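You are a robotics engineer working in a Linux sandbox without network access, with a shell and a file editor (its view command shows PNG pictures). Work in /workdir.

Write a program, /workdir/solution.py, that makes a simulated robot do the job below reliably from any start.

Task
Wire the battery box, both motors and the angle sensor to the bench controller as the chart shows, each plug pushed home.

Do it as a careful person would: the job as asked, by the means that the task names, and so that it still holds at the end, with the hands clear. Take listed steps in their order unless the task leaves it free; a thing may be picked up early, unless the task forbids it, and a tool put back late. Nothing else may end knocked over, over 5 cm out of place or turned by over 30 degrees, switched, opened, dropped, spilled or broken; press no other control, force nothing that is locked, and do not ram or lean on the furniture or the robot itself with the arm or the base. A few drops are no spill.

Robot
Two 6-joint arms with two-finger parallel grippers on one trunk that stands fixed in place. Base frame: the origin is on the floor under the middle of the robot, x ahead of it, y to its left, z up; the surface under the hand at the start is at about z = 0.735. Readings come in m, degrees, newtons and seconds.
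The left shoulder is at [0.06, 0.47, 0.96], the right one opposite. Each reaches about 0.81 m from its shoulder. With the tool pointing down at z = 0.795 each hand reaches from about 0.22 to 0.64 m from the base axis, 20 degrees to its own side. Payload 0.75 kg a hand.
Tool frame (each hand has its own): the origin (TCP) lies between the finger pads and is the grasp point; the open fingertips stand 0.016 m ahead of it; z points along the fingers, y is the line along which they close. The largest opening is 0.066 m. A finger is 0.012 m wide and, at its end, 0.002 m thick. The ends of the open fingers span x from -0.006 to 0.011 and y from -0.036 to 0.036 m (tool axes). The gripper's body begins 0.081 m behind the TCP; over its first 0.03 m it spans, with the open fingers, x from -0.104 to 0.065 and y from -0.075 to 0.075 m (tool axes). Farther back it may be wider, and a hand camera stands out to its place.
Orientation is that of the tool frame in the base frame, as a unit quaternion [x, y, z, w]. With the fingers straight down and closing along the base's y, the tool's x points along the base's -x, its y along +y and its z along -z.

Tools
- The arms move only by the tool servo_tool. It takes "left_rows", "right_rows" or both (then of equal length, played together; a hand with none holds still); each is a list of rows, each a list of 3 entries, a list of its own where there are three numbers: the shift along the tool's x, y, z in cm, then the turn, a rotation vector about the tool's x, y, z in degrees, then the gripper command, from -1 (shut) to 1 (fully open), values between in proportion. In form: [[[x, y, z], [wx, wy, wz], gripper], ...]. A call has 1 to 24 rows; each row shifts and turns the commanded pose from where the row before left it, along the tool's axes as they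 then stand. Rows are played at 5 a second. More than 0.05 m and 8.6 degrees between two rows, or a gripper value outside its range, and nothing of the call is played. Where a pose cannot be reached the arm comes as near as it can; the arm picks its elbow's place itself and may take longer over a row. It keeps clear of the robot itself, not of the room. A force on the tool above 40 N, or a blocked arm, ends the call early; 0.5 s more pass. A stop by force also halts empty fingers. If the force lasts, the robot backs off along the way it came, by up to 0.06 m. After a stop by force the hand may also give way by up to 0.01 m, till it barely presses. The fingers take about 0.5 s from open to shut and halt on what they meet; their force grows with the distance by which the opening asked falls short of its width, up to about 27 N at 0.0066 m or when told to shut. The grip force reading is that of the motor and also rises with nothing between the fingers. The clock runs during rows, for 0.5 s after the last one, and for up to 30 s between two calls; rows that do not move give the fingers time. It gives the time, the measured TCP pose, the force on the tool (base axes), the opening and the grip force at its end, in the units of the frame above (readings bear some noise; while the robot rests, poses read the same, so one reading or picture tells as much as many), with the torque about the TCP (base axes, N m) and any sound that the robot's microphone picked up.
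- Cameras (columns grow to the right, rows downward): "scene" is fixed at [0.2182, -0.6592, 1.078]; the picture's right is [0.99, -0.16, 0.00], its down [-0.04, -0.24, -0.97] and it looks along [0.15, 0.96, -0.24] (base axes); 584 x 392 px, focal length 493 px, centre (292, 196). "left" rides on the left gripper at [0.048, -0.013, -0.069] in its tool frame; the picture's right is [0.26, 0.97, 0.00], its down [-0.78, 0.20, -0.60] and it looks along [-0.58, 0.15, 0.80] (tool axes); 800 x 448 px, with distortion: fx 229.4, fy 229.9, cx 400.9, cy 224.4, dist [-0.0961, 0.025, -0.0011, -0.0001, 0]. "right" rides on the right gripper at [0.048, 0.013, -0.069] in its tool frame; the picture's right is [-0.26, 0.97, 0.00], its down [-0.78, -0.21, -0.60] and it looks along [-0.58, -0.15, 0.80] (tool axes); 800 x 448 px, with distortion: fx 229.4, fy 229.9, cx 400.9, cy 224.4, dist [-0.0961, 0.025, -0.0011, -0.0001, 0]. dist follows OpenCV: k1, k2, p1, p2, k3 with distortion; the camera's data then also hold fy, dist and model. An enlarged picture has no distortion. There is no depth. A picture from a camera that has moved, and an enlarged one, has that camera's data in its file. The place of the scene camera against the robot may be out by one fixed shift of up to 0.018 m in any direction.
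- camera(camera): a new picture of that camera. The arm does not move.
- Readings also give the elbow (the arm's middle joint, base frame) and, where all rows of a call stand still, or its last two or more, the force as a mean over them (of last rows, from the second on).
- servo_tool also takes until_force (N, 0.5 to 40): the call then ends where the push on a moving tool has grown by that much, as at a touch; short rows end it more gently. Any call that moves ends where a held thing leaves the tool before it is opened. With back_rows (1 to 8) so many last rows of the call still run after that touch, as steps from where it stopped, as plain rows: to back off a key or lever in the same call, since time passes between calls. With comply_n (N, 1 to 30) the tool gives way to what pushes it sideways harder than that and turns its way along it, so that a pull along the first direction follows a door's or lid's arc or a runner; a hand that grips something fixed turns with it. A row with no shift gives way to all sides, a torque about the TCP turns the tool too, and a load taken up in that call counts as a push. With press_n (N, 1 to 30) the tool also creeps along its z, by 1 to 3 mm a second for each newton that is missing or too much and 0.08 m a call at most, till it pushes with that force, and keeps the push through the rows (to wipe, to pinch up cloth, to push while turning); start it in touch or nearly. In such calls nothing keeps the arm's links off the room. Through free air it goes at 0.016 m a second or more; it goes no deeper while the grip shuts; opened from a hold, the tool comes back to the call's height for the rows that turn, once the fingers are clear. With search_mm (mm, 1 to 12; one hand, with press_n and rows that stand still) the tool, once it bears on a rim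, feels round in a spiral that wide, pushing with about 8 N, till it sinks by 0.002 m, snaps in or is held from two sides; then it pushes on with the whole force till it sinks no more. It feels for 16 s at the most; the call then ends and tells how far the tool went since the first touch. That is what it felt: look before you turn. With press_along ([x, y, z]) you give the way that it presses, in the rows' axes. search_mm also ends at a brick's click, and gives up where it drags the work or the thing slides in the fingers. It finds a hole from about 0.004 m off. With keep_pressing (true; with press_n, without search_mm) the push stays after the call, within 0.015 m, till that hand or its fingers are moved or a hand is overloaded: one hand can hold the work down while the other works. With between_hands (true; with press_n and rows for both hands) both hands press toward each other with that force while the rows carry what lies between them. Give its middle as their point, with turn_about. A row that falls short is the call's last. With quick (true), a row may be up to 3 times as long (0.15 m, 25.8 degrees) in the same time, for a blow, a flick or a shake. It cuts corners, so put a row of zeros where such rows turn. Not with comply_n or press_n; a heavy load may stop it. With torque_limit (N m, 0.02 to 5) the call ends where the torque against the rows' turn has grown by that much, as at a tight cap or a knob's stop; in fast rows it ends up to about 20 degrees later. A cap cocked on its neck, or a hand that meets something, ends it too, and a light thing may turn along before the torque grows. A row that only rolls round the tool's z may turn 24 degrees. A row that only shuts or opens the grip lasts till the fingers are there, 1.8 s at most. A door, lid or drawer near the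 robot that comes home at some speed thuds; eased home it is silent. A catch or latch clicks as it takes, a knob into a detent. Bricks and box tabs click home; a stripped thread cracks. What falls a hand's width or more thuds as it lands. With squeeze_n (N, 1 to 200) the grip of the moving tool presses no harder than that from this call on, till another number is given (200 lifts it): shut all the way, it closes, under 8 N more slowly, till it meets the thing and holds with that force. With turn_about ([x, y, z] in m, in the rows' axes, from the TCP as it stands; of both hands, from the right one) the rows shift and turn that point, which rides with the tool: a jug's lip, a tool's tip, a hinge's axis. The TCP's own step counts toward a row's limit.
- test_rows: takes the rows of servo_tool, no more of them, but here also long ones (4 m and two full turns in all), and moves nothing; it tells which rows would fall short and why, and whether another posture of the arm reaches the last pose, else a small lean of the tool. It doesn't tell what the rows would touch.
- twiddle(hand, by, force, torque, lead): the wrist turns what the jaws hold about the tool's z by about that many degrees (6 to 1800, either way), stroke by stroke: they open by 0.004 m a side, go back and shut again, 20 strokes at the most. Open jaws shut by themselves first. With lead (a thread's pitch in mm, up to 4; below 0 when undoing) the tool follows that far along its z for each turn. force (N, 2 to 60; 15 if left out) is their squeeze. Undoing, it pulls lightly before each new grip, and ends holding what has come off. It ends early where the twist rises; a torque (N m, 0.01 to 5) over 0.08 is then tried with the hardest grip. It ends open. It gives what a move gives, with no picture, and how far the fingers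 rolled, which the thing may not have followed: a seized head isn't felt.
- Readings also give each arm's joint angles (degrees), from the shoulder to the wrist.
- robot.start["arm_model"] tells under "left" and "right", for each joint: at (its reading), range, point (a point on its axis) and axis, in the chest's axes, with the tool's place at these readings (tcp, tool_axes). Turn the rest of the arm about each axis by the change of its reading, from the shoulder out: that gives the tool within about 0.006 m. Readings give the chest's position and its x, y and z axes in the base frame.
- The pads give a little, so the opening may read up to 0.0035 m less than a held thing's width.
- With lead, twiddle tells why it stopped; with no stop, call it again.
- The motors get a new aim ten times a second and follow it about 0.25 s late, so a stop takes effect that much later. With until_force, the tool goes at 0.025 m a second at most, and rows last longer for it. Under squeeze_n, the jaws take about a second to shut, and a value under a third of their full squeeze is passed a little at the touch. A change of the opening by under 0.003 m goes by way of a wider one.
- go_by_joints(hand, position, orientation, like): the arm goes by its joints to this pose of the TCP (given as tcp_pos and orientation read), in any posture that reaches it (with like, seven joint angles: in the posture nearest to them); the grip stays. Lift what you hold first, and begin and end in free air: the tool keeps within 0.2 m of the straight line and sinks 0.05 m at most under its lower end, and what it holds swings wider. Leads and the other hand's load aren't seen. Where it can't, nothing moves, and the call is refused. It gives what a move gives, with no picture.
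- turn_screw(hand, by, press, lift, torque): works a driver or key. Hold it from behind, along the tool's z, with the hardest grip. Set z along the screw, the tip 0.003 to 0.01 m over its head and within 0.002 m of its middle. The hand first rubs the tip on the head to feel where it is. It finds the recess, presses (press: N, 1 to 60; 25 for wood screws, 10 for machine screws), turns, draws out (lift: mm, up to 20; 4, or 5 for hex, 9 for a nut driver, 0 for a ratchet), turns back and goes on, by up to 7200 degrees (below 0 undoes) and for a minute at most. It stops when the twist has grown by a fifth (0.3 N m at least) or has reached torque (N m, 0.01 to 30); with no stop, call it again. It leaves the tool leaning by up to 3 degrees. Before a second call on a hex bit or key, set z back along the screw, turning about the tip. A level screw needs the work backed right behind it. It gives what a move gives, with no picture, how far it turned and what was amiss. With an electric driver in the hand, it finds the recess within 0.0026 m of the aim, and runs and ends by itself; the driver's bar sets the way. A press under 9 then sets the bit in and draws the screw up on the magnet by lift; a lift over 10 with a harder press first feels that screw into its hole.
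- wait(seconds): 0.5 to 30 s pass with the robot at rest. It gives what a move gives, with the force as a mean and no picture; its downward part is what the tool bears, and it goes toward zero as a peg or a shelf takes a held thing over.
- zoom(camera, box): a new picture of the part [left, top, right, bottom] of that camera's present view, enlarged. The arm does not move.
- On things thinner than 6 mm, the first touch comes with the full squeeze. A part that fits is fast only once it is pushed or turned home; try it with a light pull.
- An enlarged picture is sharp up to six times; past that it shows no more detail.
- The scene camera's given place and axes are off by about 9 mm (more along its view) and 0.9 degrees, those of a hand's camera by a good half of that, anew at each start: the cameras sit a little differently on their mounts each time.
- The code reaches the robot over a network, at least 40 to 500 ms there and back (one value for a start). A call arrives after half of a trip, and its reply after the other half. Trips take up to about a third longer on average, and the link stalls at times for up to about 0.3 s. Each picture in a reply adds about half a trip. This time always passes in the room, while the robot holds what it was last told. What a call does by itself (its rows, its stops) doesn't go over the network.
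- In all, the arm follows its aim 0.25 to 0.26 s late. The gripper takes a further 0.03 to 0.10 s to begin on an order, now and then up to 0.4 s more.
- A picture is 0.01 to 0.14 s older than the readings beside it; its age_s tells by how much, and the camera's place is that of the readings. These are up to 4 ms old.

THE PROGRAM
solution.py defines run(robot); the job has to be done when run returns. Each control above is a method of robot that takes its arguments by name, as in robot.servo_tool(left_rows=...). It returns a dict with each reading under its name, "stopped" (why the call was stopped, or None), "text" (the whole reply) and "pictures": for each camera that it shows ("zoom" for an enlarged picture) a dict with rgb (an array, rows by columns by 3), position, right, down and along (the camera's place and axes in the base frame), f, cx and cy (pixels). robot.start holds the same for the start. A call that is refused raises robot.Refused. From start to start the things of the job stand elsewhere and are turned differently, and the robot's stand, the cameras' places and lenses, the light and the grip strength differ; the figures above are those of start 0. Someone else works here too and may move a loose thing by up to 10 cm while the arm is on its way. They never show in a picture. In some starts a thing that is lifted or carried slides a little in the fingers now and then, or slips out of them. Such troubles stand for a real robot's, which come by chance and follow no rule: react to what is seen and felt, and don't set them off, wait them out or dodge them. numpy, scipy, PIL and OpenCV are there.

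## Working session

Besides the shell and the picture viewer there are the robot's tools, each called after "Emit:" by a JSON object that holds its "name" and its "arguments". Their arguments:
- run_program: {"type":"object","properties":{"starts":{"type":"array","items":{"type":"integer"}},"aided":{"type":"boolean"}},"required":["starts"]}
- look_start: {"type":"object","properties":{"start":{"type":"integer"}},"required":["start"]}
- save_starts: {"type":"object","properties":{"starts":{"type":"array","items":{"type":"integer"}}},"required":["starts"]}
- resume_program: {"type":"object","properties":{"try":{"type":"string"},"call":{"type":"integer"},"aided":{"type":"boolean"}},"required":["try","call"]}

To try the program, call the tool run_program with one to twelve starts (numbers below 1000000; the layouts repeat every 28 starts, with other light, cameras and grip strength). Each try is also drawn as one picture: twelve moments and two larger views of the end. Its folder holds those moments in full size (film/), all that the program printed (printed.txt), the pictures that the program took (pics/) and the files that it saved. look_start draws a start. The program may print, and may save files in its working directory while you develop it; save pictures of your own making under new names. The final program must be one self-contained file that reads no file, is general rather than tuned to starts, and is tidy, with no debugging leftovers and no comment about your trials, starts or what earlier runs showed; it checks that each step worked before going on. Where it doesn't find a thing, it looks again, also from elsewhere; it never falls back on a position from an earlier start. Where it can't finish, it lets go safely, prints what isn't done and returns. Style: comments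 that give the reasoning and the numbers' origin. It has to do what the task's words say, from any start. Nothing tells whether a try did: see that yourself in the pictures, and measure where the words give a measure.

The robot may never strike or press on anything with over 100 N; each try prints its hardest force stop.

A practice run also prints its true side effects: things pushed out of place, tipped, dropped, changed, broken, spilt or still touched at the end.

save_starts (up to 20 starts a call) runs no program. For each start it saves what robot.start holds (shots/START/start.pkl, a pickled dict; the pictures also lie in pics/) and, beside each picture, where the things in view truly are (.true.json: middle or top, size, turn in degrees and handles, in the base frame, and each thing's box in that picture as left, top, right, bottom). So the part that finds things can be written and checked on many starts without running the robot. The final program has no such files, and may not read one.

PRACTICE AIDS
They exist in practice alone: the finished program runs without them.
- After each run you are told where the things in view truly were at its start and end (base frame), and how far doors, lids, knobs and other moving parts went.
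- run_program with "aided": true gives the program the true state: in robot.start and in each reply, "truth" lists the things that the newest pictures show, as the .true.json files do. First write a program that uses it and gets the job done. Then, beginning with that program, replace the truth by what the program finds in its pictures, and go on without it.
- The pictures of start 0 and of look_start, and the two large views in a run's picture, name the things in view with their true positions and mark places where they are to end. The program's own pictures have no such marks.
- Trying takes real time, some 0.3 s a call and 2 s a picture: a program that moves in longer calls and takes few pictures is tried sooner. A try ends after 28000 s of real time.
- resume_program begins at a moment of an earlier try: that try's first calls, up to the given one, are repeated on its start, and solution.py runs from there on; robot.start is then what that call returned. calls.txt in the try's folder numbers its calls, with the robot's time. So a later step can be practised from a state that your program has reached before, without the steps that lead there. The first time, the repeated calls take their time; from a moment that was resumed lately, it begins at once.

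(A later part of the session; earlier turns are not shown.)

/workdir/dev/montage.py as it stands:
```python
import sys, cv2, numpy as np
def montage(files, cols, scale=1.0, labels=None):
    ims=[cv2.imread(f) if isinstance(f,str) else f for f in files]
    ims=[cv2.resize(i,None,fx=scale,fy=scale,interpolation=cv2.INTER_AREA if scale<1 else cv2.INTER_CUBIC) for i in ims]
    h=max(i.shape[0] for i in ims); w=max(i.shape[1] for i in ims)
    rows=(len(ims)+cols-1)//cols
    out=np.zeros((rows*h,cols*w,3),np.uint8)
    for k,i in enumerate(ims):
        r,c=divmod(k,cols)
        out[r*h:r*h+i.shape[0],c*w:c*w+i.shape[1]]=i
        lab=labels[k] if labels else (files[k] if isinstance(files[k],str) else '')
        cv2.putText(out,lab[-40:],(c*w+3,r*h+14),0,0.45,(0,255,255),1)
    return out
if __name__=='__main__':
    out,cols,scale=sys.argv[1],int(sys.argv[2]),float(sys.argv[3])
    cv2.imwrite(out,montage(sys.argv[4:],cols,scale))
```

View /workdir/runs/043_start221/film.png

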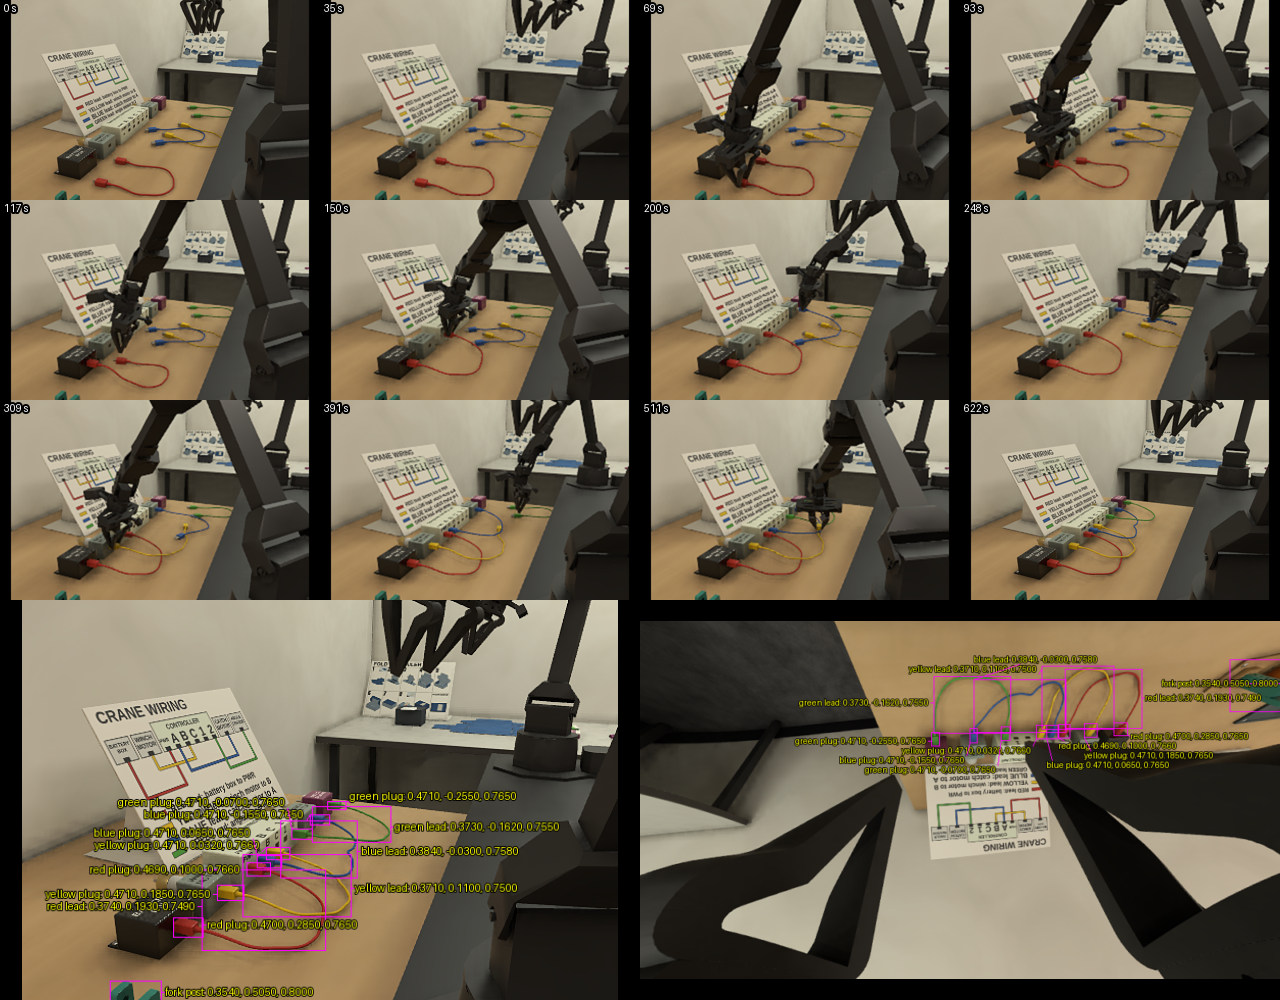

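Emit:
{"name": "run_program", "arguments": {"starts": [232,233,234,235,236,237,238,239,240,241,242,243]}}

```text
start 232: the program ran to its end; ended at 559 s after 374 calls; force stops 0; side effects: none; picture: runs/044_start232/film.png
truly, at the start (base frame, m): red lead middle [0.356, 0.291, 0.738]; red plug middle [0.47, 0.284, 0.742], turned -120.0 degrees; red plug middle [0.418, 0.194, 0.742], turned -120.0 degrees; yellow lead middle [0.372, -0.102, 0.738]; yellow plug middle [0.474, -0.046, 0.742], turned -88.0 degrees; yellow plug middle [0.478, -0.15, 0.742], turned -88.0 degrees; blue lead middle [0.328, 0.062, 0.738]; blue plug middle [0.436, 0.019, 0.742], turned -85.0 degrees; blue plug middle [0.427, 0.123, 0.742], turned -85.0 degrees; green lead middle [0.381, -0.24, 0.738]; green plug middle [0.487, -0.287, 0.742], turned -87.0 degrees; green plug middle [0.482, -0.183, 0.742], turned -88.0 degrees; fork post middle [0.404, 0.505, 0.8], turned -90.0 degrees
truly, at the end (base frame, m): red lead middle [0.423, 0.194, 0.751]; red plug middle [0.519, 0.285, 0.766], turned -90.0 degrees; red plug middle [0.519, 0.1, 0.765], turned -91.0 degrees; yellow lead middle [0.421, 0.108, 0.749]; yellow plug middle [0.521, 0.185, 0.765], turned -90.0 degrees; yellow plug middle [0.521, 0.032, 0.765], turned -90.0 degrees; blue lead middle [0.43, -0.043, 0.75]; blue plug middle [0.521, -0.155, 0.765], turned -91.0 degrees; blue plug middle [0.521, 0.067, 0.765], turned -92.0 degrees; green lead middle [0.424, -0.164, 0.748]; green plug middle [0.521, -0.255, 0.765], turned -91.0 degrees; green plug middle [0.521, -0.07, 0.765], turned -89.0 degrees; fork post middle [0.404, 0.505, 0.8], turned -90.0 degrees
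All eight plugs are home.

start 233: the program ran to its end; ended at 749 s after 404 calls; force stops 0; side effects: none; picture: runs/044_start233/film.png
truly, at the start (base frame, m): red lead middle [0.33, 0.32, 0.738]; red plug middle [0.438, 0.359, 0.742], turned -97.0 degrees; red plug middle [0.425, 0.256, 0.742], turned -97.0 degrees; yellow lead middle [0.284, -0.036, 0.738]; yellow plug middle [0.4, -0.036, 0.742], turned -117.0 degrees; yellow plug middle [0.354, -0.129, 0.742], turned -117.0 degrees; blue lead middle [0.26, 0.049, 0.739]; blue plug middle [0.373, 0.022, 0.742], turned -76.0 degrees; blue plug middle [0.35, 0.124, 0.742], turned -77.0 degrees; green lead middle [0.314, -0.184, 0.738]; green plug middle [0.389, -0.272, 0.742], turned -114.0 degrees; green plug middle [0.432, -0.177, 0.742], turned -114.0 degrees; fork post middle [0.354, 0.505, 0.8], turned -90.0 degrees; wiring chart middle [0.707, 0.018, 0.868], turned -96.0 degrees
truly, at the end (base frame, m): red lead middle [0.374, 0.192, 0.75]; red plug middle [0.469, 0.285, 0.765], turned -90.0 degrees; red plug middle [0.47, 0.1, 0.765], turned -90.0 degrees; yellow lead middle [0.371, 0.109, 0.748]; yellow plug middle [0.471, 0.185, 0.765], turned -89.0 degrees; yellow plug middle [0.471, 0.032, 0.764], turned -90.0 degrees; blue lead middle [0.379, -0.044, 0.749]; blue plug middle [0.471, -0.155, 0.764], turned -91.0 degrees; blue plug middle [0.471, 0.066, 0.765], turned -89.0 degrees; green lead middle [0.374, -0.165, 0.749]; green plug middle [0.471, -0.255, 0.765], turned -89.0 degrees; green plug middle [0.471, -0.07, 0.765], turned -91.0 degrees; fork post middle [0.354, 0.505, 0.8], turned -90.0 degrees
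All eight plugs are home.

start 234: the program ran to its end; ended at 706 s after 449 calls; force stops 0; side effects: none; picture: runs/044_start234/film.png
truly, at the start (base frame, m): red lead middle [0.306, 0.272, 0.738]; red plug middle [0.429, 0.258, 0.742], turned -121.0 degrees; red plug middle [0.354, 0.176, 0.742], turned -121.0 degrees; yellow lead middle [0.336, -0.013, 0.738]; yellow plug middle [0.44, 0.039, 0.742], turned -90.0 degrees; yellow plug middle [0.44, -0.065, 0.742], turned -90.0 degrees; blue lead middle [0.344, 0.154, 0.738]; blue plug middle [0.45, 0.107, 0.742], turned -88.0 degrees; blue plug middle [0.446, 0.211, 0.742], turned -88.0 degrees; green lead middle [0.284, -0.197, 0.738]; green plug middle [0.4, -0.206, 0.742], turned -68.0 degrees; green plug middle [0.36, -0.11, 0.742], turned -68.0 degrees; fork post middle [0.404, 0.555, 0.8], turned -90.0 degrees
truly, at the end (base frame, m): red lead middle [0.424, 0.242, 0.749]; red plug middle [0.52, 0.335, 0.765], turned -90.0 degrees; red plug middle [0.519, 0.149, 0.766], turned -89.0 degrees; yellow lead middle [0.421, 0.163, 0.75]; yellow plug middle [0.521, 0.235, 0.765], turned -90.0 degrees; yellow plug middle [0.521, 0.083, 0.766], turned -91.0 degrees; blue lead middle [0.43, 0.005, 0.749]; blue plug middle [0.521, -0.105, 0.765], turned -90.0 degrees; blue plug middle [0.521, 0.116, 0.765], turned -89.0 degrees; green lead middle [0.424, -0.113, 0.749]; green plug middle [0.521, -0.205, 0.765], turned -90.0 degrees; green plug middle [0.521, -0.02, 0.765], turned -90.0 degrees
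Trying again: the red plug does not lie where it was seen.
Trying again: the red plug does not lie where it was seen.
All eight plugs are home.

start 235: the program ran to its end; ended at 595 s after 373 calls; force stops 0; side effects: none; picture: runs/044_start235/film.png
truly, at the start (base frame, m): red lead middle [0.309, 0.369, 0.738]; red plug middle [0.412, 0.42, 0.742], turned -91.0 degrees; red plug middle [0.411, 0.316, 0.742], turned -91.0 degrees; yellow lead middle [0.334, 0.08, 0.738]; yellow plug middle [0.433, 0.14, 0.742], turned -88.0 degrees; yellow plug middle [0.442, 0.036, 0.742], turned -86.0 degrees; blue lead middle [0.267, 0.055, 0.739]; blue plug middle [0.346, -0.022, 0.742], turned -105.0 degrees; blue plug middle [0.385, 0.063, 0.742], turned -111.0 degrees; green lead middle [0.283, -0.233, 0.738]; green plug middle [0.398, -0.243, 0.742], turned -68.0 degrees; green plug middle [0.36, -0.147, 0.742], turned -68.0 degrees; wiring chart middle [0.718, 0.102, 0.868], turned -85.0 degrees; fork post middle [0.354, 0.555, 0.8], turned -90.0 degrees
truly, at the end (base frame, m): red lead middle [0.374, 0.244, 0.749]; red plug middle [0.469, 0.336, 0.764], turned -91.0 degrees; red plug middle [0.469, 0.15, 0.765], turned -91.0 degrees; yellow lead middle [0.371, 0.16, 0.748]; yellow plug middle [0.471, 0.235, 0.765], turned -89.0 degrees; yellow plug middle [0.471, 0.082, 0.765], turned -90.0 degrees; blue lead middle [0.38, 0.006, 0.75]; blue plug middle [0.471, -0.105, 0.765], turned -90.0 degrees; blue plug middle [0.471, 0.116, 0.765], turned -90.0 degrees; green lead middle [0.374, -0.113, 0.749]; green plug middle [0.471, -0.205, 0.765], turned -90.0 degrees; green plug middle [0.471, -0.02, 0.765], turned -90.0 degrees
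All eight plugs are home.

start 236: the program ran to its end; ended at 665 s after 431 calls; force stops 0; side effects: none; picture: runs/044_start236/film.png
truly, at the start (base frame, m): red lead middle [0.334, 0.389, 0.738]; red plug middle [0.447, 0.411, 0.742], turned -106.0 degrees; red plug middle [0.418, 0.311, 0.742], turned -106.0 degrees; yellow lead middle [0.374, -0.061, 0.738]; yellow plug middle [0.462, 0.016, 0.742], turned -76.0 degrees; yellow plug middle [0.488, -0.085, 0.742], turned -76.0 degrees; blue lead middle [0.36, 0.129, 0.738]; blue plug middle [0.474, 0.108, 0.742], turned -74.0 degrees; blue plug middle [0.445, 0.208, 0.742], turned -74.0 degrees; green lead middle [0.34, -0.182, 0.738]; green plug middle [0.412, -0.273, 0.742], turned -115.0 degrees; green plug middle [0.456, -0.179, 0.742], turned -115.0 degrees; fork post middle [0.404, 0.555, 0.8], turned -90.0 degrees
truly, at the end (base frame, m): red lead middle [0.424, 0.244, 0.749]; red plug middle [0.519, 0.336, 0.765], turned -92.0 degrees; red plug middle [0.519, 0.15, 0.765], turned -90.0 degrees; yellow lead middle [0.421, 0.156, 0.749]; yellow plug middle [0.521, 0.235, 0.765], turned -89.0 degrees; yellow plug middle [0.521, 0.082, 0.765], turned -90.0 degrees; blue lead middle [0.43, 0.006, 0.751]; blue plug middle [0.521, -0.105, 0.765], turned -90.0 degrees; blue plug middle [0.521, 0.116, 0.766], turned -91.0 degrees; green lead middle [0.424, -0.113, 0.749]; green plug middle [0.521, -0.205, 0.765], turned -90.0 degrees; green plug middle [0.521, -0.02, 0.765], turned -90.0 degrees
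Trying again: the left arm was stopped: stopped in row 1 (left hand): the held thing left the tool; the commanded pose is now the measured one.
All eight plugs are home.

start 237: the program ran to its end; ended at 786 s after 504 calls; force stops 0; side effects: none; picture: runs/044_start237/film.png
truly, at the start (base frame, m): red lead middle [0.306, 0.373, 0.738]; red plug middle [0.409, 0.423, 0.742], turned -91.0 degrees; red plug middle [0.407, 0.319, 0.742], turned -91.0 degrees; yellow lead middle [0.295, -0.064, 0.739]; yellow plug middle [0.367, 0.028, 0.742], turned -65.0 degrees; yellow plug middle [0.41, -0.067, 0.742], turned -65.0 degrees; blue lead middle [0.315, 0.143, 0.738]; blue plug middle [0.426, 0.109, 0.742], turned -81.0 degrees; blue plug middle [0.409, 0.211, 0.742], turned -81.0 degrees; green lead middle [0.257, -0.122, 0.738]; green plug middle [0.322, -0.216, 0.742], turned -119.0 degrees; green plug middle [0.375, -0.127, 0.742], turned -116.0 degrees
truly, at the end (base frame, m): red lead middle [0.374, 0.243, 0.749]; red plug middle [0.47, 0.335, 0.765], turned -90.0 degrees; red plug middle [0.469, 0.15, 0.765], turned -90.0 degrees; yellow lead middle [0.371, 0.153, 0.749]; yellow plug middle [0.471, 0.235, 0.765], turned -89.0 degrees; yellow plug middle [0.471, 0.082, 0.765], turned -90.0 degrees; blue lead middle [0.38, 0.007, 0.749]; blue plug middle [0.471, -0.105, 0.765], turned -90.0 degrees; blue plug middle [0.471, 0.117, 0.765], turned -91.0 degrees; green lead middle [0.376, -0.109, 0.746]; green plug middle [0.471, -0.205, 0.764], turned -90.0 degrees; green plug middle [0.471, -0.02, 0.765], turned -89.0 degrees
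Trying again: the blue plug has slid too far in the fingers.
All eight plugs are home.

start 238: the program ran to its end; ended at 616 s after 396 calls; force stops 0; side effects: none; picture: runs/044_start238/film.png
truly, at the start (base frame, m): red lead middle [0.246, 0.19, 0.738]; red plug middle [0.336, 0.261, 0.742], turned -79.0 degrees; red plug middle [0.356, 0.159, 0.742], turned -79.0 degrees; yellow lead middle [0.304, 0.005, 0.738]; yellow plug middle [0.42, 0.015, 0.742], turned -111.0 degrees; yellow plug middle [0.382, -0.082, 0.742], turned -111.0 degrees; blue lead middle [0.319, 0.151, 0.739]; blue plug middle [0.428, 0.112, 0.742], turned -83.0 degrees; blue plug middle [0.415, 0.215, 0.742], turned -83.0 degrees; green lead middle [0.27, -0.173, 0.738]; green plug middle [0.362, -0.244, 0.742], turned -101.0 degrees; green plug middle [0.382, -0.142, 0.742], turned -101.0 degrees; wiring chart middle [0.71, 0.124, 0.868], turned -88.0 degrees; fork post middle [0.354, 0.555, 0.8], turned -90.0 degrees
truly, at the end (base frame, m): red lead middle [0.374, 0.244, 0.748]; red plug middle [0.47, 0.335, 0.765], turned -90.0 degrees; red plug middle [0.469, 0.15, 0.765], turned -91.0 degrees; yellow lead middle [0.371, 0.16, 0.748]; yellow plug middle [0.471, 0.235, 0.764], turned -90.0 degrees; yellow plug middle [0.471, 0.082, 0.765], turned -91.0 degrees; blue lead middle [0.38, 0.007, 0.749]; blue plug middle [0.471, -0.105, 0.765], turned -91.0 degrees; blue plug middle [0.471, 0.116, 0.765], turned -90.0 degrees; green lead middle [0.374, -0.114, 0.748]; green plug middle [0.471, -0.206, 0.765], turned -89.0 degrees; green plug middle [0.471, -0.02, 0.764], turned -89.0 degrees
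All eight plugs are home.

start 239: the program ran to its end; ended at 585 s after 400 calls; force stops 0; side effects: none; picture: runs/044_start239/film.png
truly, at the start (base frame, m): red lead middle [0.244, 0.322, 0.738]; red plug middle [0.349, 0.367, 0.742], turned -94.0 degrees; red plug middle [0.342, 0.263, 0.742], turned -94.0 degrees; yellow lead middle [0.32, 0.006, 0.738]; yellow plug middle [0.434, 0.027, 0.742], turned -106.0 degrees; yellow plug middle [0.405, -0.073, 0.742], turned -106.0 degrees; blue lead middle [0.269, 0.132, 0.738]; blue plug middle [0.385, 0.125, 0.742], turned -67.0 degrees; blue plug middle [0.344, 0.22, 0.742], turned -67.0 degrees; green lead middle [0.323, -0.281, 0.738]; green plug middle [0.44, -0.282, 0.742], turned -64.0 degrees; green plug middle [0.394, -0.189, 0.742], turned -64.0 degrees
truly, at the end (base frame, m): red lead middle [0.374, 0.242, 0.749]; red plug middle [0.469, 0.335, 0.764], turned -90.0 degrees; red plug middle [0.469, 0.15, 0.765], turned -90.0 degrees; yellow lead middle [0.371, 0.16, 0.749]; yellow plug middle [0.471, 0.235, 0.765], turned -90.0 degrees; yellow plug middle [0.471, 0.082, 0.765], turned -90.0 degrees; blue lead middle [0.379, 0.006, 0.749]; blue plug middle [0.471, -0.105, 0.765], turned -92.0 degrees; blue plug middle [0.471, 0.116, 0.765], turned -89.0 degrees; green lead middle [0.374, -0.113, 0.748]; green plug middle [0.471, -0.205, 0.765], turned -89.0 degrees; green plug middle [0.471, -0.02, 0.765], turned -90.0 degrees
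All eight plugs are home.

start 240: the program ran to its end; ended at 667 s after 442 calls; force stops 0; side effects: none; picture: runs/044_start240/film.png
truly, at the start (base frame, m): red lead middle [0.305, 0.287, 0.738]; red plug middle [0.41, 0.333, 0.742], turned -94.0 degrees; red plug middle [0.403, 0.229, 0.742], turned -94.0 degrees; yellow lead middle [0.306, -0.108, 0.739]; yellow plug middle [0.395, -0.034, 0.742], turned -77.0 degrees; yellow plug middle [0.419, -0.133, 0.742], turned -77.0 degrees; blue lead middle [0.257, 0.104, 0.738]; blue plug middle [0.364, 0.058, 0.742], turned -87.0 degrees; blue plug middle [0.358, 0.162, 0.742], turned -87.0 degrees; green lead middle [0.323, -0.114, 0.738]; green plug middle [0.405, -0.193, 0.742], turned -104.0 degrees; green plug middle [0.443, -0.083, 0.742], turned -100.0 degrees; fork post middle [0.354, 0.505, 0.8], turned -90.0 degrees; wiring chart middle [0.703, 0.023, 0.868], turned -91.0 degrees
truly, at the end (base frame, m): red lead middle [0.373, 0.192, 0.751]; red plug middle [0.469, 0.285, 0.765], turned -90.0 degrees; red plug middle [0.469, 0.1, 0.765], turned -90.0 degrees; yellow lead middle [0.371, 0.109, 0.749]; yellow plug middle [0.471, 0.185, 0.765], turned -89.0 degrees; yellow plug middle [0.471, 0.032, 0.766], turned -90.0 degrees; blue lead middle [0.379, -0.043, 0.752]; blue plug middle [0.471, -0.154, 0.765], turned -91.0 degrees; blue plug middle [0.471, 0.066, 0.765], turned -90.0 degrees; green lead middle [0.374, -0.164, 0.748]; green plug middle [0.471, -0.255, 0.765], turned -91.0 degrees; green plug middle [0.471, -0.07, 0.765], turned -89.0 degrees; fork post middle [0.354, 0.505, 0.8], turned -90.0 degrees
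All eight plugs are home.

start 241: the program ran to its end; ended at 683 s after 434 calls; force stops 0; side effects: none; picture: runs/044_start241/film.png
truly, at the start (base frame, m): red lead middle [0.295, 0.23, 0.738]; red plug middle [0.379, 0.308, 0.742], turned -74.0 degrees; red plug middle [0.408, 0.208, 0.742], turned -74.0 degrees; yellow lead middle [0.306, -0.144, 0.738]; yellow plug middle [0.376, -0.051, 0.742], turned -64.0 degrees; yellow plug middle [0.422, -0.145, 0.742], turned -64.0 degrees; blue lead middle [0.258, 0.034, 0.738]; blue plug middle [0.373, 0.023, 0.742], turned -69.0 degrees; blue plug middle [0.336, 0.12, 0.742], turned -69.0 degrees; green lead middle [0.296, -0.271, 0.738]; green plug middle [0.407, -0.306, 0.742], turned -81.0 degrees; green plug middle [0.39, -0.203, 0.742], turned -81.0 degrees; fork post middle [0.354, 0.505, 0.8], turned -90.0 degrees; wiring chart middle [0.742, -0.12, 0.868], turned -81.0 degrees
truly, at the end (base frame, m): red lead middle [0.374, 0.193, 0.749]; red plug middle [0.47, 0.285, 0.765], turned -90.0 degrees; red plug middle [0.469, 0.1, 0.766], turned -91.0 degrees; yellow lead middle [0.371, 0.111, 0.749]; yellow plug middle [0.471, 0.185, 0.765], turned -90.0 degrees; yellow plug middle [0.471, 0.033, 0.765], turned -92.0 degrees; blue lead middle [0.379, -0.044, 0.749]; blue plug middle [0.471, -0.154, 0.765], turned -91.0 degrees; blue plug middle [0.471, 0.066, 0.765], turned -90.0 degrees; green lead middle [0.374, -0.163, 0.749]; green plug middle [0.471, -0.255, 0.765], turned -89.0 degrees; green plug middle [0.471, -0.07, 0.765], turned -90.0 degrees; fork post middle [0.354, 0.505, 0.8], turned -90.0 degrees
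All eight plugs are home.

start 242: the program ran to its end; ended at 624 s after 408 calls; force stops 0; side effects: none; picture: runs/044_start242/film.png
truly, at the start (base frame, m): red lead middle [0.292, 0.242, 0.738]; red plug middle [0.349, 0.342, 0.742], turned -57.0 degrees; red plug middle [0.406, 0.255, 0.742], turned -57.0 degrees; yellow lead middle [0.265, 0.083, 0.738]; yellow plug middle [0.386, 0.085, 0.742], turned -110.0 degrees; yellow plug middle [0.337, 0.001, 0.742], turned -112.0 degrees; blue lead middle [0.268, 0.085, 0.739]; blue plug middle [0.386, 0.039, 0.742], turned -89.0 degrees; blue plug middle [0.356, 0.15, 0.742], turned -86.0 degrees; green lead middle [0.258, -0.242, 0.738]; green plug middle [0.353, -0.309, 0.742], turned -99.0 degrees; green plug middle [0.369, -0.206, 0.742], turned -99.0 degrees; fork post middle [0.354, 0.505, 0.8], turned -90.0 degrees; wiring chart middle [0.725, -0.112, 0.868], turned -96.0 degrees
truly, at the end (base frame, m): red lead middle [0.373, 0.192, 0.752]; red plug middle [0.469, 0.285, 0.766], turned -90.0 degrees; red plug middle [0.469, 0.1, 0.765], turned -90.0 degrees; yellow lead middle [0.371, 0.108, 0.75]; yellow plug middle [0.471, 0.185, 0.765], turned -90.0 degrees; yellow plug middle [0.471, 0.032, 0.766], turned -90.0 degrees; blue lead middle [0.379, -0.045, 0.751]; blue plug middle [0.471, -0.155, 0.765], turned -91.0 degrees; blue plug middle [0.471, 0.066, 0.766], turned -89.0 degrees; green lead middle [0.374, -0.162, 0.748]; green plug middle [0.47, -0.255, 0.765], turned -91.0 degrees; green plug middle [0.471, -0.07, 0.765], turned -90.0 degrees; fork post middle [0.354, 0.505, 0.8], turned -90.0 degrees
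All eight plugs are home.

start 243: the program ran to its end; ended at 823 s after 443 calls; force stops 0; side effects: none; picture: runs/044_start243/film.png
truly, at the start (base frame, m): red lead middle [0.383, 0.353, 0.738]; red plug middle [0.497, 0.362, 0.742], turned -112.0 degrees; red plug middle [0.457, 0.266, 0.742], turned -112.0 degrees; yellow lead middle [0.354, -0.047, 0.738]; yellow plug middle [0.458, 0.005, 0.742], turned -90.0 degrees; yellow plug middle [0.458, -0.099, 0.742], turned -90.0 degrees; blue lead middle [0.311, 0.11, 0.738]; blue plug middle [0.415, 0.059, 0.742], turned -89.0 degrees; blue plug middle [0.414, 0.163, 0.742], turned -89.0 degrees; green lead middle [0.286, -0.278, 0.738]; green plug middle [0.4, -0.301, 0.742], turned -75.0 degrees; green plug middle [0.373, -0.201, 0.742], turned -75.0 degrees
truly, at the end (base frame, m): red lead middle [0.424, 0.192, 0.75]; red plug middle [0.52, 0.285, 0.765], turned -91.0 degrees; red plug middle [0.519, 0.1, 0.765], turned -90.0 degrees; yellow lead middle [0.421, 0.109, 0.748]; yellow plug middle [0.521, 0.185, 0.765], turned -90.0 degrees; yellow plug middle [0.521, 0.032, 0.765], turned -90.0 degrees; blue lead middle [0.43, -0.044, 0.75]; blue plug middle [0.521, -0.155, 0.766], turned -90.0 degrees; blue plug middle [0.521, 0.066, 0.765], turned -90.0 degrees; green lead middle [0.424, -0.162, 0.75]; green plug middle [0.521, -0.255, 0.766], turned -90.0 degrees; green plug middle [0.521, -0.07, 0.765], turned -90.0 degrees; fork post middle [0.404, 0.505, 0.8], turned -90.0 degrees
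All eight plugs are home.
```

```bash
cd /workdir && cat runs/044_start236/printed.txt | tail -5; grep -n -i "left the tool\|thud" runs/044_start236/calls.txt | cut -c1-300; head -3 runs/044_start236/calls.txt | cut -c1-300; echo; for d in runs/043_* runs/044_*; do echo "$d thud=$(grep -c -i thud $d/calls.txt) left=$(grep -c -i 'left the tool' $d/calls.txt) click=$(grep -c -i click $d/calls.txt)"; done; cat dev/pv.py | head -40
```

```text
Trying again: the left arm was stopped: stopped in row 1 (left hand): the held thing left the tool; the commanded pose is now the measured one.
All eight plugs are home.
1 2.4 s servo_tool
2 5.1 s servo_tool
3 7.8 s servo_tool

runs/043_start220 thud=0 left=0 click=0
runs/043_start221 thud=0 left=0 click=0
runs/043_start222 thud=0 left=0 click=0
runs/043_start223 thud=0 left=0 click=0
runs/043_start224 thud=0 left=0 click=0
runs/043_start225 thud=0 left=0 click=0
runs/043_start226 thud=0 left=0 click=0
runs/043_start227 thud=0 left=0 click=0
runs/043_start228 thud=0 left=0 click=0
runs/043_start229 thud=0 left=0 click=0
runs/043_start230 thud=0 left=0 click=0
runs/043_start231 thud=0 left=0 click=0
runs/044_start232 thud=0 left=0 click=0
runs/044_start233 thud=0 left=0 click=0
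runs/044_start234 thud=0 left=0 click=0
runs/044_start235 thud=0 left=0 click=0
runs/044_start236 thud=0 left=0 click=0
runs/044_start237 thud=0 left=0 click=0
runs/044_start238 thud=0 left=0 click=0
runs/044_start239 thud=0 left=0 click=0
runs/044_start240 thud=0 left=0 click=0
runs/044_start241 thud=0 left=0 click=0
runs/044_start242 thud=0 left=0 click=0
runs/044_start243 thud=0 left=0 click=0
"""pv.py run cols scale call... : overlays or raw pictures of calls"""
import h,sys,os
from h import *
from montage import montage
run,cols,scale=sys.argv[1],int(sys.argv[2]),float(sys.argv[3])
d=None; ims=[]; labs=[]
for c in sys.argv[4:]:
    if ':' in c: run,c=c.split(':'); d=None
    d=d or load(run)
    p=[p for p in d['pics'] if p['call']>=int(c)][0]; f=f"/workdir/runs/{run}/v{p['call']:03d}.jpg"
    ims.append(cv2.imread(f) if os.path.exists(f) else p['rgb'][:,:,::-1].copy()); labs.append(f"{run[4:]} {p['call']} {p['who']} {p['side']}")
cv2.imwrite('/workdir/view/m.jpg',montage(ims,cols,scale,labs))
```

Emit:
{"name": "run_program", "arguments": {"starts": [244,245,246,247]}}

```text
start 244: the program ran to its end; ended at 603 s after 399 calls; force stops 0; side effects: none; picture: runs/045_start244/film.png
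truly, at the start (base frame, m): red lead middle [0.342, 0.21, 0.738]; red plug middle [0.406, 0.305, 0.742], turned -61.0 degrees; red plug middle [0.457, 0.215, 0.742], turned -61.0 degrees; yellow lead middle [0.347, 0.043, 0.738]; yellow plug middle [0.456, 0.085, 0.742], turned -95.0 degrees; yellow plug middle [0.445, -0.018, 0.742], turned -96.0 degrees; blue lead middle [0.328, 0.079, 0.739]; blue plug middle [0.432, 0.038, 0.742], turned -85.0 degrees; blue plug middle [0.431, 0.141, 0.742], turned -82.0 degrees; green lead middle [0.268, -0.191, 0.737]; green plug middle [0.339, -0.283, 0.742], turned -116.0 degrees; green plug middle [0.385, -0.189, 0.742], turned -116.0 degrees; fork post middle [0.404, 0.505, 0.8], turned -90.0 degrees
truly, at the end (base frame, m): red lead middle [0.423, 0.192, 0.752]; red plug middle [0.519, 0.285, 0.766], turned -90.0 degrees; red plug middle [0.519, 0.1, 0.766], turned -90.0 degrees; yellow lead middle [0.421, 0.111, 0.748]; yellow plug middle [0.521, 0.185, 0.765], turned -90.0 degrees; yellow plug middle [0.521, 0.032, 0.765], turned -91.0 degrees; blue lead middle [0.429, -0.044, 0.752]; blue plug middle [0.521, -0.154, 0.765], turned -92.0 degrees; blue plug middle [0.521, 0.066, 0.765], turned -89.0 degrees; green lead middle [0.424, -0.162, 0.748]; green plug middle [0.521, -0.255, 0.765], turned -90.0 degrees; green plug middle [0.521, -0.07, 0.765], turned -90.0 degrees; fork post middle [0.404, 0.505, 0.8], turned -90.0 degrees
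Trying again: the yellow plug has slid too far in the fingers.
All eight plugs are home.

start 245: the program ran to its end; ended at 742 s after 486 calls; force stops 0; side effects: none; picture: runs/045_start245/film.png
truly, at the start (base frame, m): red lead middle [0.383, 0.173, 0.738]; red plug middle [0.489, 0.217, 0.742], turned -95.0 degrees; red plug middle [0.481, 0.114, 0.742], turned -95.0 degrees; yellow lead middle [0.36, -0.163, 0.738]; yellow plug middle [0.462, -0.1, 0.742], turned -80.0 degrees; yellow plug middle [0.466, -0.203, 0.742], turned -83.0 degrees; blue lead middle [0.359, -0.131, 0.739]; blue plug middle [0.488, -0.148, 0.742], turned -79.0 degrees; blue plug middle [0.427, -0.054, 0.742], turned -76.0 degrees; green lead middle [0.279, -0.23, 0.739]; green plug middle [0.374, -0.298, 0.742], turned -98.0 degrees; green plug middle [0.39, -0.193, 0.742], turned -99.0 degrees; fork post middle [0.404, 0.405, 0.8], turned -90.0 degrees
truly, at the end (base frame, m): red lead middle [0.424, 0.092, 0.75]; red plug middle [0.519, 0.185, 0.766], turned -90.0 degrees; red plug middle [0.519, 0.0, 0.766], turned -89.0 degrees; yellow lead middle [0.424, -0.003, 0.748]; yellow plug middle [0.521, 0.085, 0.765], turned -89.0 degrees; yellow plug middle [0.521, -0.069, 0.765], turned -88.0 degrees; blue lead middle [0.429, -0.143, 0.75]; blue plug middle [0.521, -0.254, 0.765], turned -91.0 degrees; blue plug middle [0.521, -0.034, 0.765], turned -88.0 degrees; green lead middle [0.424, -0.262, 0.747]; green plug middle [0.521, -0.355, 0.765], turned -91.0 degrees; green plug middle [0.521, -0.17, 0.765], turned -90.0 degrees; fork post middle [0.404, 0.405, 0.8], turned -90.0 degrees
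Trying again: the green plug is not seen between the fingers.
All eight plugs are home.

start 246: the program ran to its end; ended at 636 s after 414 calls; force stops 0; side effects: none; picture: runs/045_start246/film.png
truly, at the start (base frame, m): red lead middle [0.312, 0.234, 0.738]; red plug middle [0.403, 0.304, 0.742], turned -79.0 degrees; red plug middle [0.422, 0.202, 0.742], turned -79.0 degrees; yellow lead middle [0.265, -0.175, 0.739]; yellow plug middle [0.313, -0.071, 0.742], turned -54.0 degrees; yellow plug middle [0.381, -0.151, 0.742], turned -50.0 degrees; blue lead middle [0.322, 0.084, 0.738]; blue plug middle [0.418, 0.019, 0.742], turned -98.0 degrees; blue plug middle [0.432, 0.122, 0.742], turned -98.0 degrees; green lead middle [0.245, -0.198, 0.738]; green plug middle [0.291, -0.299, 0.742], turned -130.0 degrees; green plug middle [0.362, -0.227, 0.742], turned -125.0 degrees; fork post middle [0.354, 0.455, 0.8], turned -90.0 degrees; wiring chart middle [0.718, 0.03, 0.868], turned -100.0 degrees
truly, at the end (base frame, m): red lead middle [0.374, 0.142, 0.749]; red plug middle [0.47, 0.235, 0.765], turned -90.0 degrees; red plug middle [0.469, 0.05, 0.766], turned -90.0 degrees; yellow lead middle [0.371, 0.058, 0.75]; yellow plug middle [0.471, 0.135, 0.765], turned -90.0 degrees; yellow plug middle [0.471, -0.018, 0.766], turned -90.0 degrees; blue lead middle [0.38, -0.095, 0.75]; blue plug middle [0.471, -0.205, 0.765], turned -90.0 degrees; blue plug middle [0.471, 0.016, 0.765], turned -90.0 degrees; green lead middle [0.374, -0.213, 0.748]; green plug middle [0.471, -0.305, 0.765], turned -89.0 degrees; green plug middle [0.471, -0.12, 0.765], turned -90.0 degrees; fork post middle [0.354, 0.455, 0.8], turned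 -90.0 degrees
All eight plugs are home.

start 247: the program ran to its end; ended at 661 s after 420 calls; force stops 0; side effects: none; picture: runs/045_start247/film.png
truly, at the start (base frame, m): red lead middle [0.382, 0.174, 0.738]; red plug middle [0.483, 0.227, 0.742], turned -89.0 degrees; red plug middle [0.485, 0.123, 0.742], turned -89.0 degrees; yellow lead middle [0.305, -0.147, 0.738]; yellow plug middle [0.418, -0.12, 0.742], turned -103.0 degrees; yellow plug middle [0.394, -0.221, 0.742], turned -103.0 degrees; blue lead middle [0.332, 0.052, 0.738]; blue plug middle [0.426, -0.016, 0.742], turned -99.0 degrees; blue plug middle [0.443, 0.087, 0.742], turned -99.0 degrees; green lead middle [0.253, -0.297, 0.737]; green plug middle [0.339, -0.374, 0.742], turned -105.0 degrees; green plug middle [0.367, -0.274, 0.742], turned -105.0 degrees; fork post middle [0.404, 0.405, 0.8], turned -90.0 degrees
truly, at the end (base frame, m): red lead middle [0.424, 0.093, 0.75]; red plug middle [0.52, 0.185, 0.765], turned -90.0 degrees; red plug middle [0.519, 0.0, 0.766], turned -90.0 degrees; yellow lead middle [0.421, 0.007, 0.749]; yellow plug middle [0.521, 0.085, 0.765], turned -89.0 degrees; yellow plug middle [0.521, -0.068, 0.765], turned -90.0 degrees; blue lead middle [0.43, -0.144, 0.75]; blue plug middle [0.521, -0.255, 0.765], turned -90.0 degrees; blue plug middle [0.521, -0.034, 0.765], turned -91.0 degrees; green lead middle [0.424, -0.263, 0.749]; green plug middle [0.521, -0.355, 0.765], turned -90.0 degrees; green plug middle [0.521, -0.17, 0.765], turned -90.0 degrees; fork post middle [0.404, 0.405, 0.8], turned -90.0 degrees
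All eight plugs are home.
```

```bash
cd /workdir && grep -n "not seen between the fingers\|slid too far\|does not lie where it was seen\|was stopped" solution.py; ls runs/044_start236/pics | grep png | wc -l; ls runs/044_start236/pics | grep png | tr '\n' ' ' | cut -c1-3500; echo; ls runs/045_start245/pics | grep png | wc -l; head -c 700 runs/044_start236/pics/$(ls runs/044_start236/pics | grep json | sed -n 30p)
```

```text
677:                raise Trouble(f"the {self.side} arm was stopped: {reply['stopped'] or 'out of reach'}")
1161:            raise Trouble(f'the {colour} plug does not lie where it was seen')
1175:            raise Trouble(f'the {colour} plug is not seen between the fingers')
1213:            raise Trouble(f'the {colour} cable does not lie where it was seen')
1299:                raise Trouble(f'the {colour} plug has slid too far in the fingers')
148
000_left.png 000_right.png 000_scene.png 005_zoom.png 008_zoom.png 010_zoom.png 013_zoom.png 016_zoom.png 021_zoom.png 025_zoom.png 026_zoom.png 028_zoom.png 029_zoom.png 030_zoom.png 031_zoom.png 032_zoom.png 033_zoom.png 034_zoom.png 035_zoom.png 039_zoom.png 042_zoom.png 050_zoom.png 054_zoom.png 056_zoom.png 076_zoom.png 077_zoom.png 079_zoom.png 080_zoom.png 081_zoom.png 082_zoom.png 083_zoom.png 084_zoom.png 086_zoom.png 089_zoom.png 095_zoom.png 100_zoom.png 109_zoom.png 111_zoom.png 112_zoom.png 113_zoom.png 114_zoom.png 116_zoom.png 117_zoom.png 118_zoom.png 119_zoom.png 124_zoom.png 129_zoom.png 136_zoom.png 146_zoom.png 147_zoom.png 148_zoom.png 149_zoom.png 150_zoom.png 151_zoom.png 152_zoom.png 153_zoom.png 154_zoom.png 157_zoom.png 161_zoom.png 165_zoom.png 169_zoom.png 171_zoom.png 191_zoom.png 192_zoom.png 193_zoom.png 194_zoom.png 195_zoom.png 196_zoom.png 197_zoom.png 198_zoom.png 201_zoom.png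 204_zoom.png 210_zoom.png 214_zoom.png 216_zoom.png 234_zoom.png 235_zoom.png 236_zoom.png 238_zoom.png 239_zoom.png 240_zoom.png 241_zoom.png 243_zoom.png 247_zoom.png 253_zoom.png 262_zoom.png 263_zoom.png 264_zoom.png 265_zoom.png 266_zoom.png 267_zoom.png 268_zoom.png 270_zoom.png 275_zoom.png 279_zoom.png 282_zoom.png 284_zoom.png 285_zoom.png 303_zoom.png 304_zoom.png 305_zoom.png 306_zoom.png 307_zoom.png 308_zoom.png 310_zoom.png 313_zoom.png 317_zoom.png 321_zoom.png 324_zoom.png 326_zoom.png 344_zoom.png 345_zoom.png 346_zoom.png 347_zoom.png 348_zoom.png 350_zoom.png 354_zoom.png 358_zoom.png 361_zoom.png 363_zoom.png 364_zoom.png 382_zoom.png 383_zoom.png 384_zoom.png 385_zoom.png 387_zoom.png 391_zoom.png 396_zoom.png 399_zoom.png 401_zoom.png 402_zoom.png 419_zoom.png 420_zoom.png 421_zoom.png 423_zoom.png 429_zoom.png 434_zoom.png 437_zoom.png 439_zoom.png 440_zoom.png 460_zoom.png 462_zoom.png 464_zoom.png 470_zoom.png 472_zoom.png 474_zoom.png 476_zoom.png 478_zoom.png 

165
{"position": [0.145, 0.2188, 1.1477], "right": [0.0063, 0.99, -0.1408], "down": [0.4979, 0.1191, 0.8591], "along": [0.8673, -0.0755, -0.4921], "f": 1286.3, "cx": 337.4, "cy": 782.4, "age_s": 0.028}
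```

View /workdir/runs/044_start236/film.png

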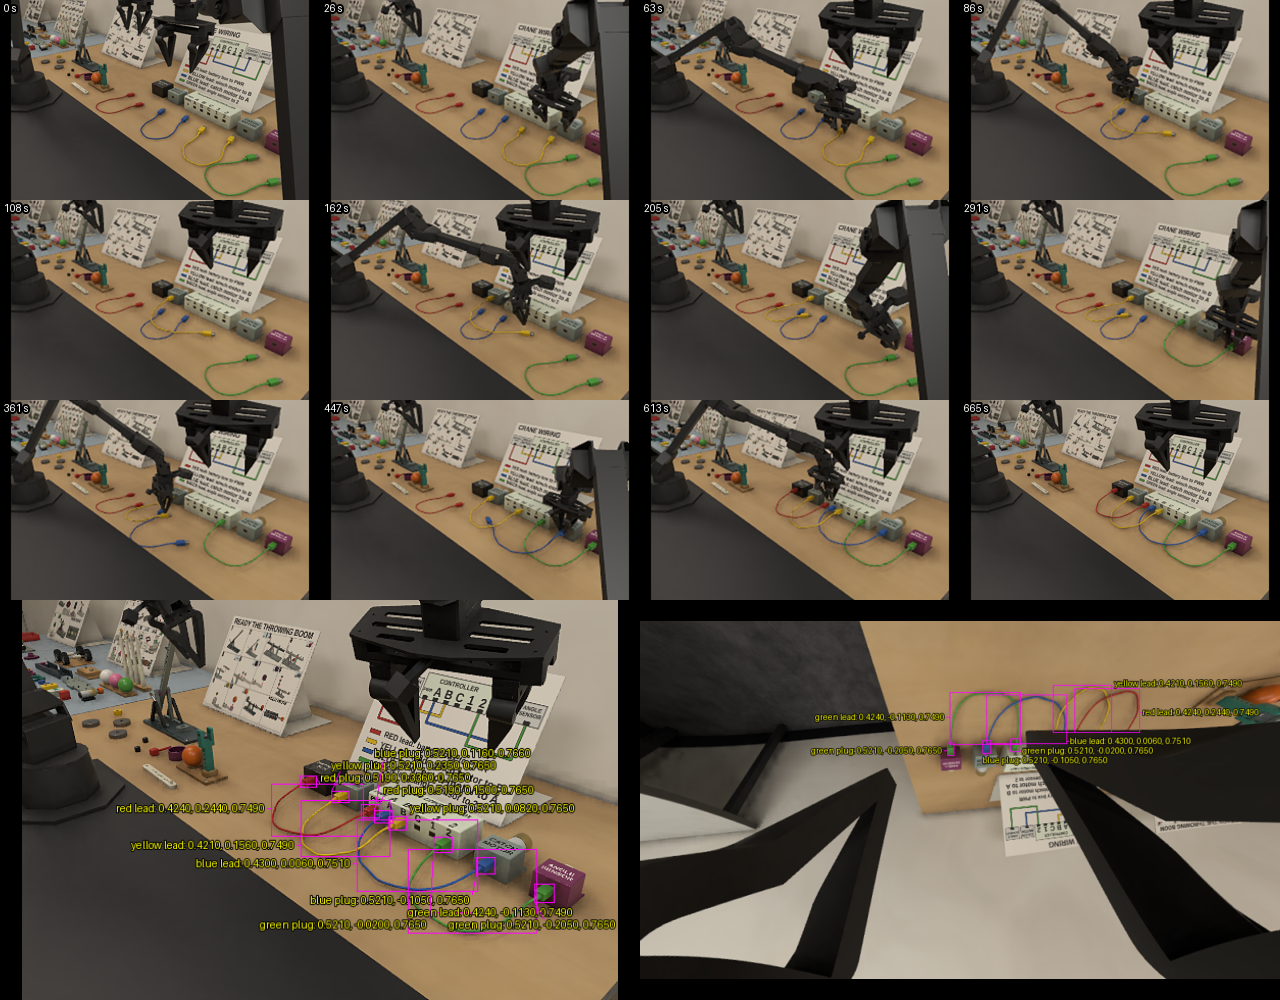

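View /workdir/runs/045_start245/film.png

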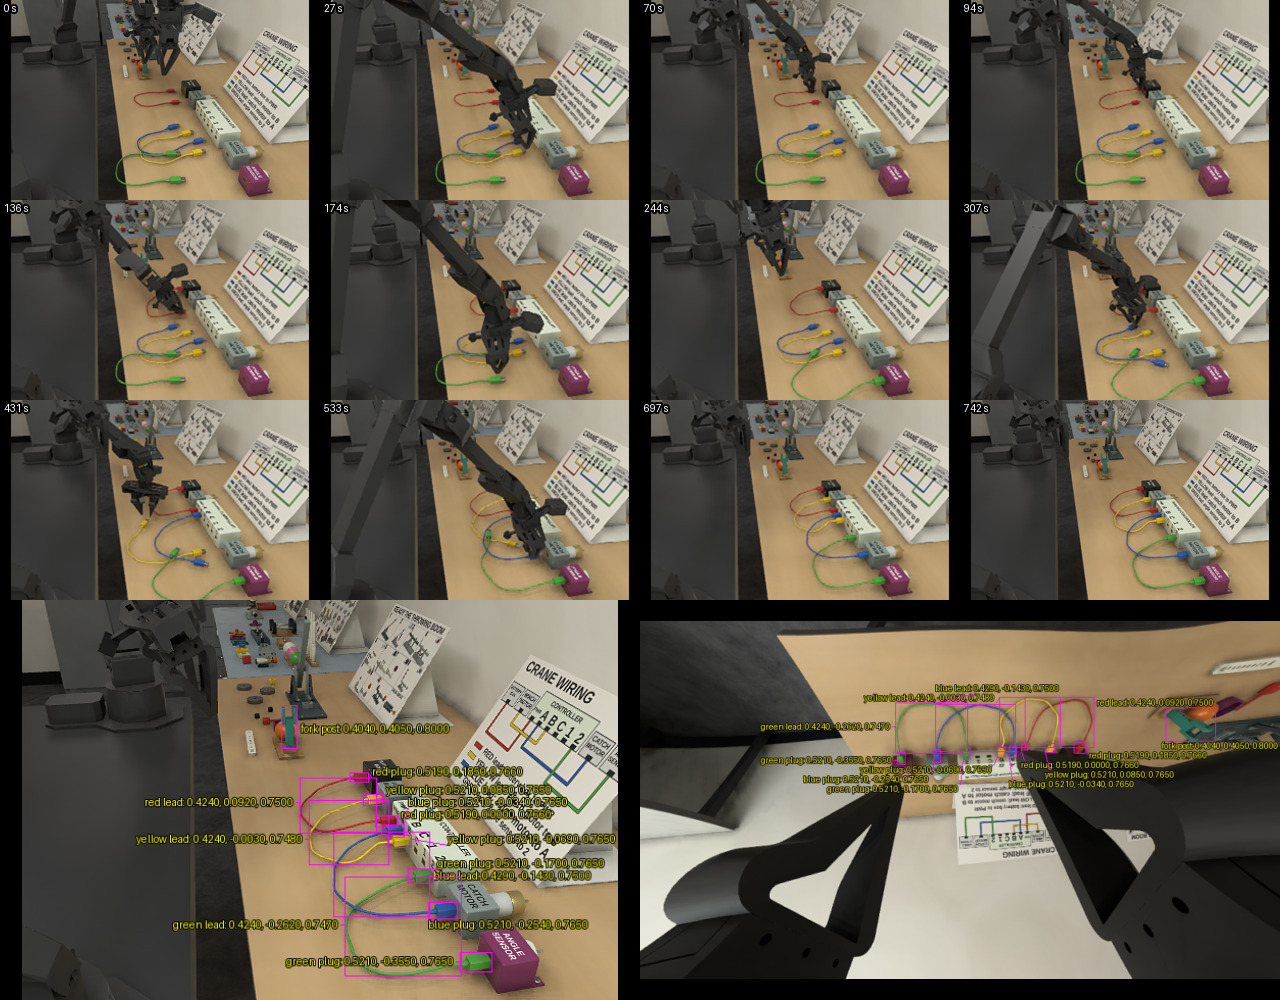

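```bash
cd /workdir && sed -n 1150,1180p solution.py; python - <<'E'
import cv2,glob,numpy as np,os
def m(run,lo,hi,out,cols=6):
    fs=[f for f in sorted(glob.glob(f'runs/{run}/pics/*_zoom.png')) if lo<=int(os.path.basename(f)[:3])<=hi]
    ims=[]
    for f in fs:
        im=cv2.imread(f); s=min(300/im.shape[1],200/im.shape[0]); im=cv2.resize(im,None,fx=s,fy=s,interpolation=cv2.INTER_AREA)
        c=np.zeros((200,300,3),np.uint8); c[:im.shape[0],:im.shape[1]]=im[:200,:300]
        cv2.putText(c,os.path.basename(f)[:3],(4,18),0,.6,(0,255,255),2); ims.append(c)
    while len(ims)%cols: ims.append(np.zeros_like(ims[0]))
    cv2.imwrite(out,np.vstack([np.hstack(ims[i:i+cols]) for i in range(0,len(ims),cols)]))
    print(run,len(fs))
m('044_start236',119,157,'view/a236.png',5)
m('045_start245',120,235,'view/a245.png',6)
E
```

```text
        """Bring the open hand over a plug. Gives its pose as seen from there, and whether a lead lies across it."""
        grasp = unrolled(plug) @ grasp_pose(tilt)
        arm.opening = PICK_OPENING
        arm.travel(shift(-0.02, 0, 0.09) @ grasp, shift(z=0.045) @ grasp)
        picture = arm.look(corners(inv(arm.T) @ shift(*plug[:3, 3]), [0.035, 0.035, 0.01]))
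        fit = fit_plug(picture, colour, inv(arm.T) @ plug, spread(5, 4))
        if fit.share > 0.85 and fit.count > 60:
            seen = arm.T @ fit.T
        else:
            seen = self.plug_near(picture, colour, arm.T, plug[:3, 3], 0.035)
        if seen is None or abs(gap(plug, seen)[5]) > 25 * DEG:
            raise Trouble(f'the {colour} plug does not lie where it was seen')
        return seen, picture.covered(colour, inv(arm.T) @ seen) > 0.1

    def grip(self, arm, colour, plug, grasp):
        """Lower the open fingers around a plug, take a last look, and shut them."""
        arm.settle(shift(z=0.02) @ unrolled(plug) @ grasp, 2.5 * MM, 3)
        arm.settle(shift(z=0.003) @ unrolled(plug) @ grasp, 2 * MM, 2)
        seen = inv(arm.T) @ plug
        picture = arm.look(corners(seen, [0.028, 0.014, 0.01]))
        fit = fit_plug(picture, colour, seen, spread(1.5, 1.5))
        if fit.share < 0.7:
            # The fingers may have pushed it, or the cable that it rested on.
            fit = max(fit, fit_plug(picture, colour, seen, spread(3, 7)), key=lambda fit: fit.score)
        if fit.share < 0.5 or fit.count < 35 or abs(fit.T[1, 3]) > (arm.width - 2 * BODY[1]) / 2 + 2 * MM:
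            raise Trouble(f'the {colour} plug is not seen between the fingers')
        plug = unrolled(arm.T @ fit.T)
        arm.settle(plug @ grasp, 1.3 * MM, 3)
        held = between_fingers(inv(arm.T) @ plug)
        arm.set_opening(0)
        if not HELD_WIDTH[0] < arm.width < HELD_WIDTH[1]:
044_start236 14
045_start245 41
```

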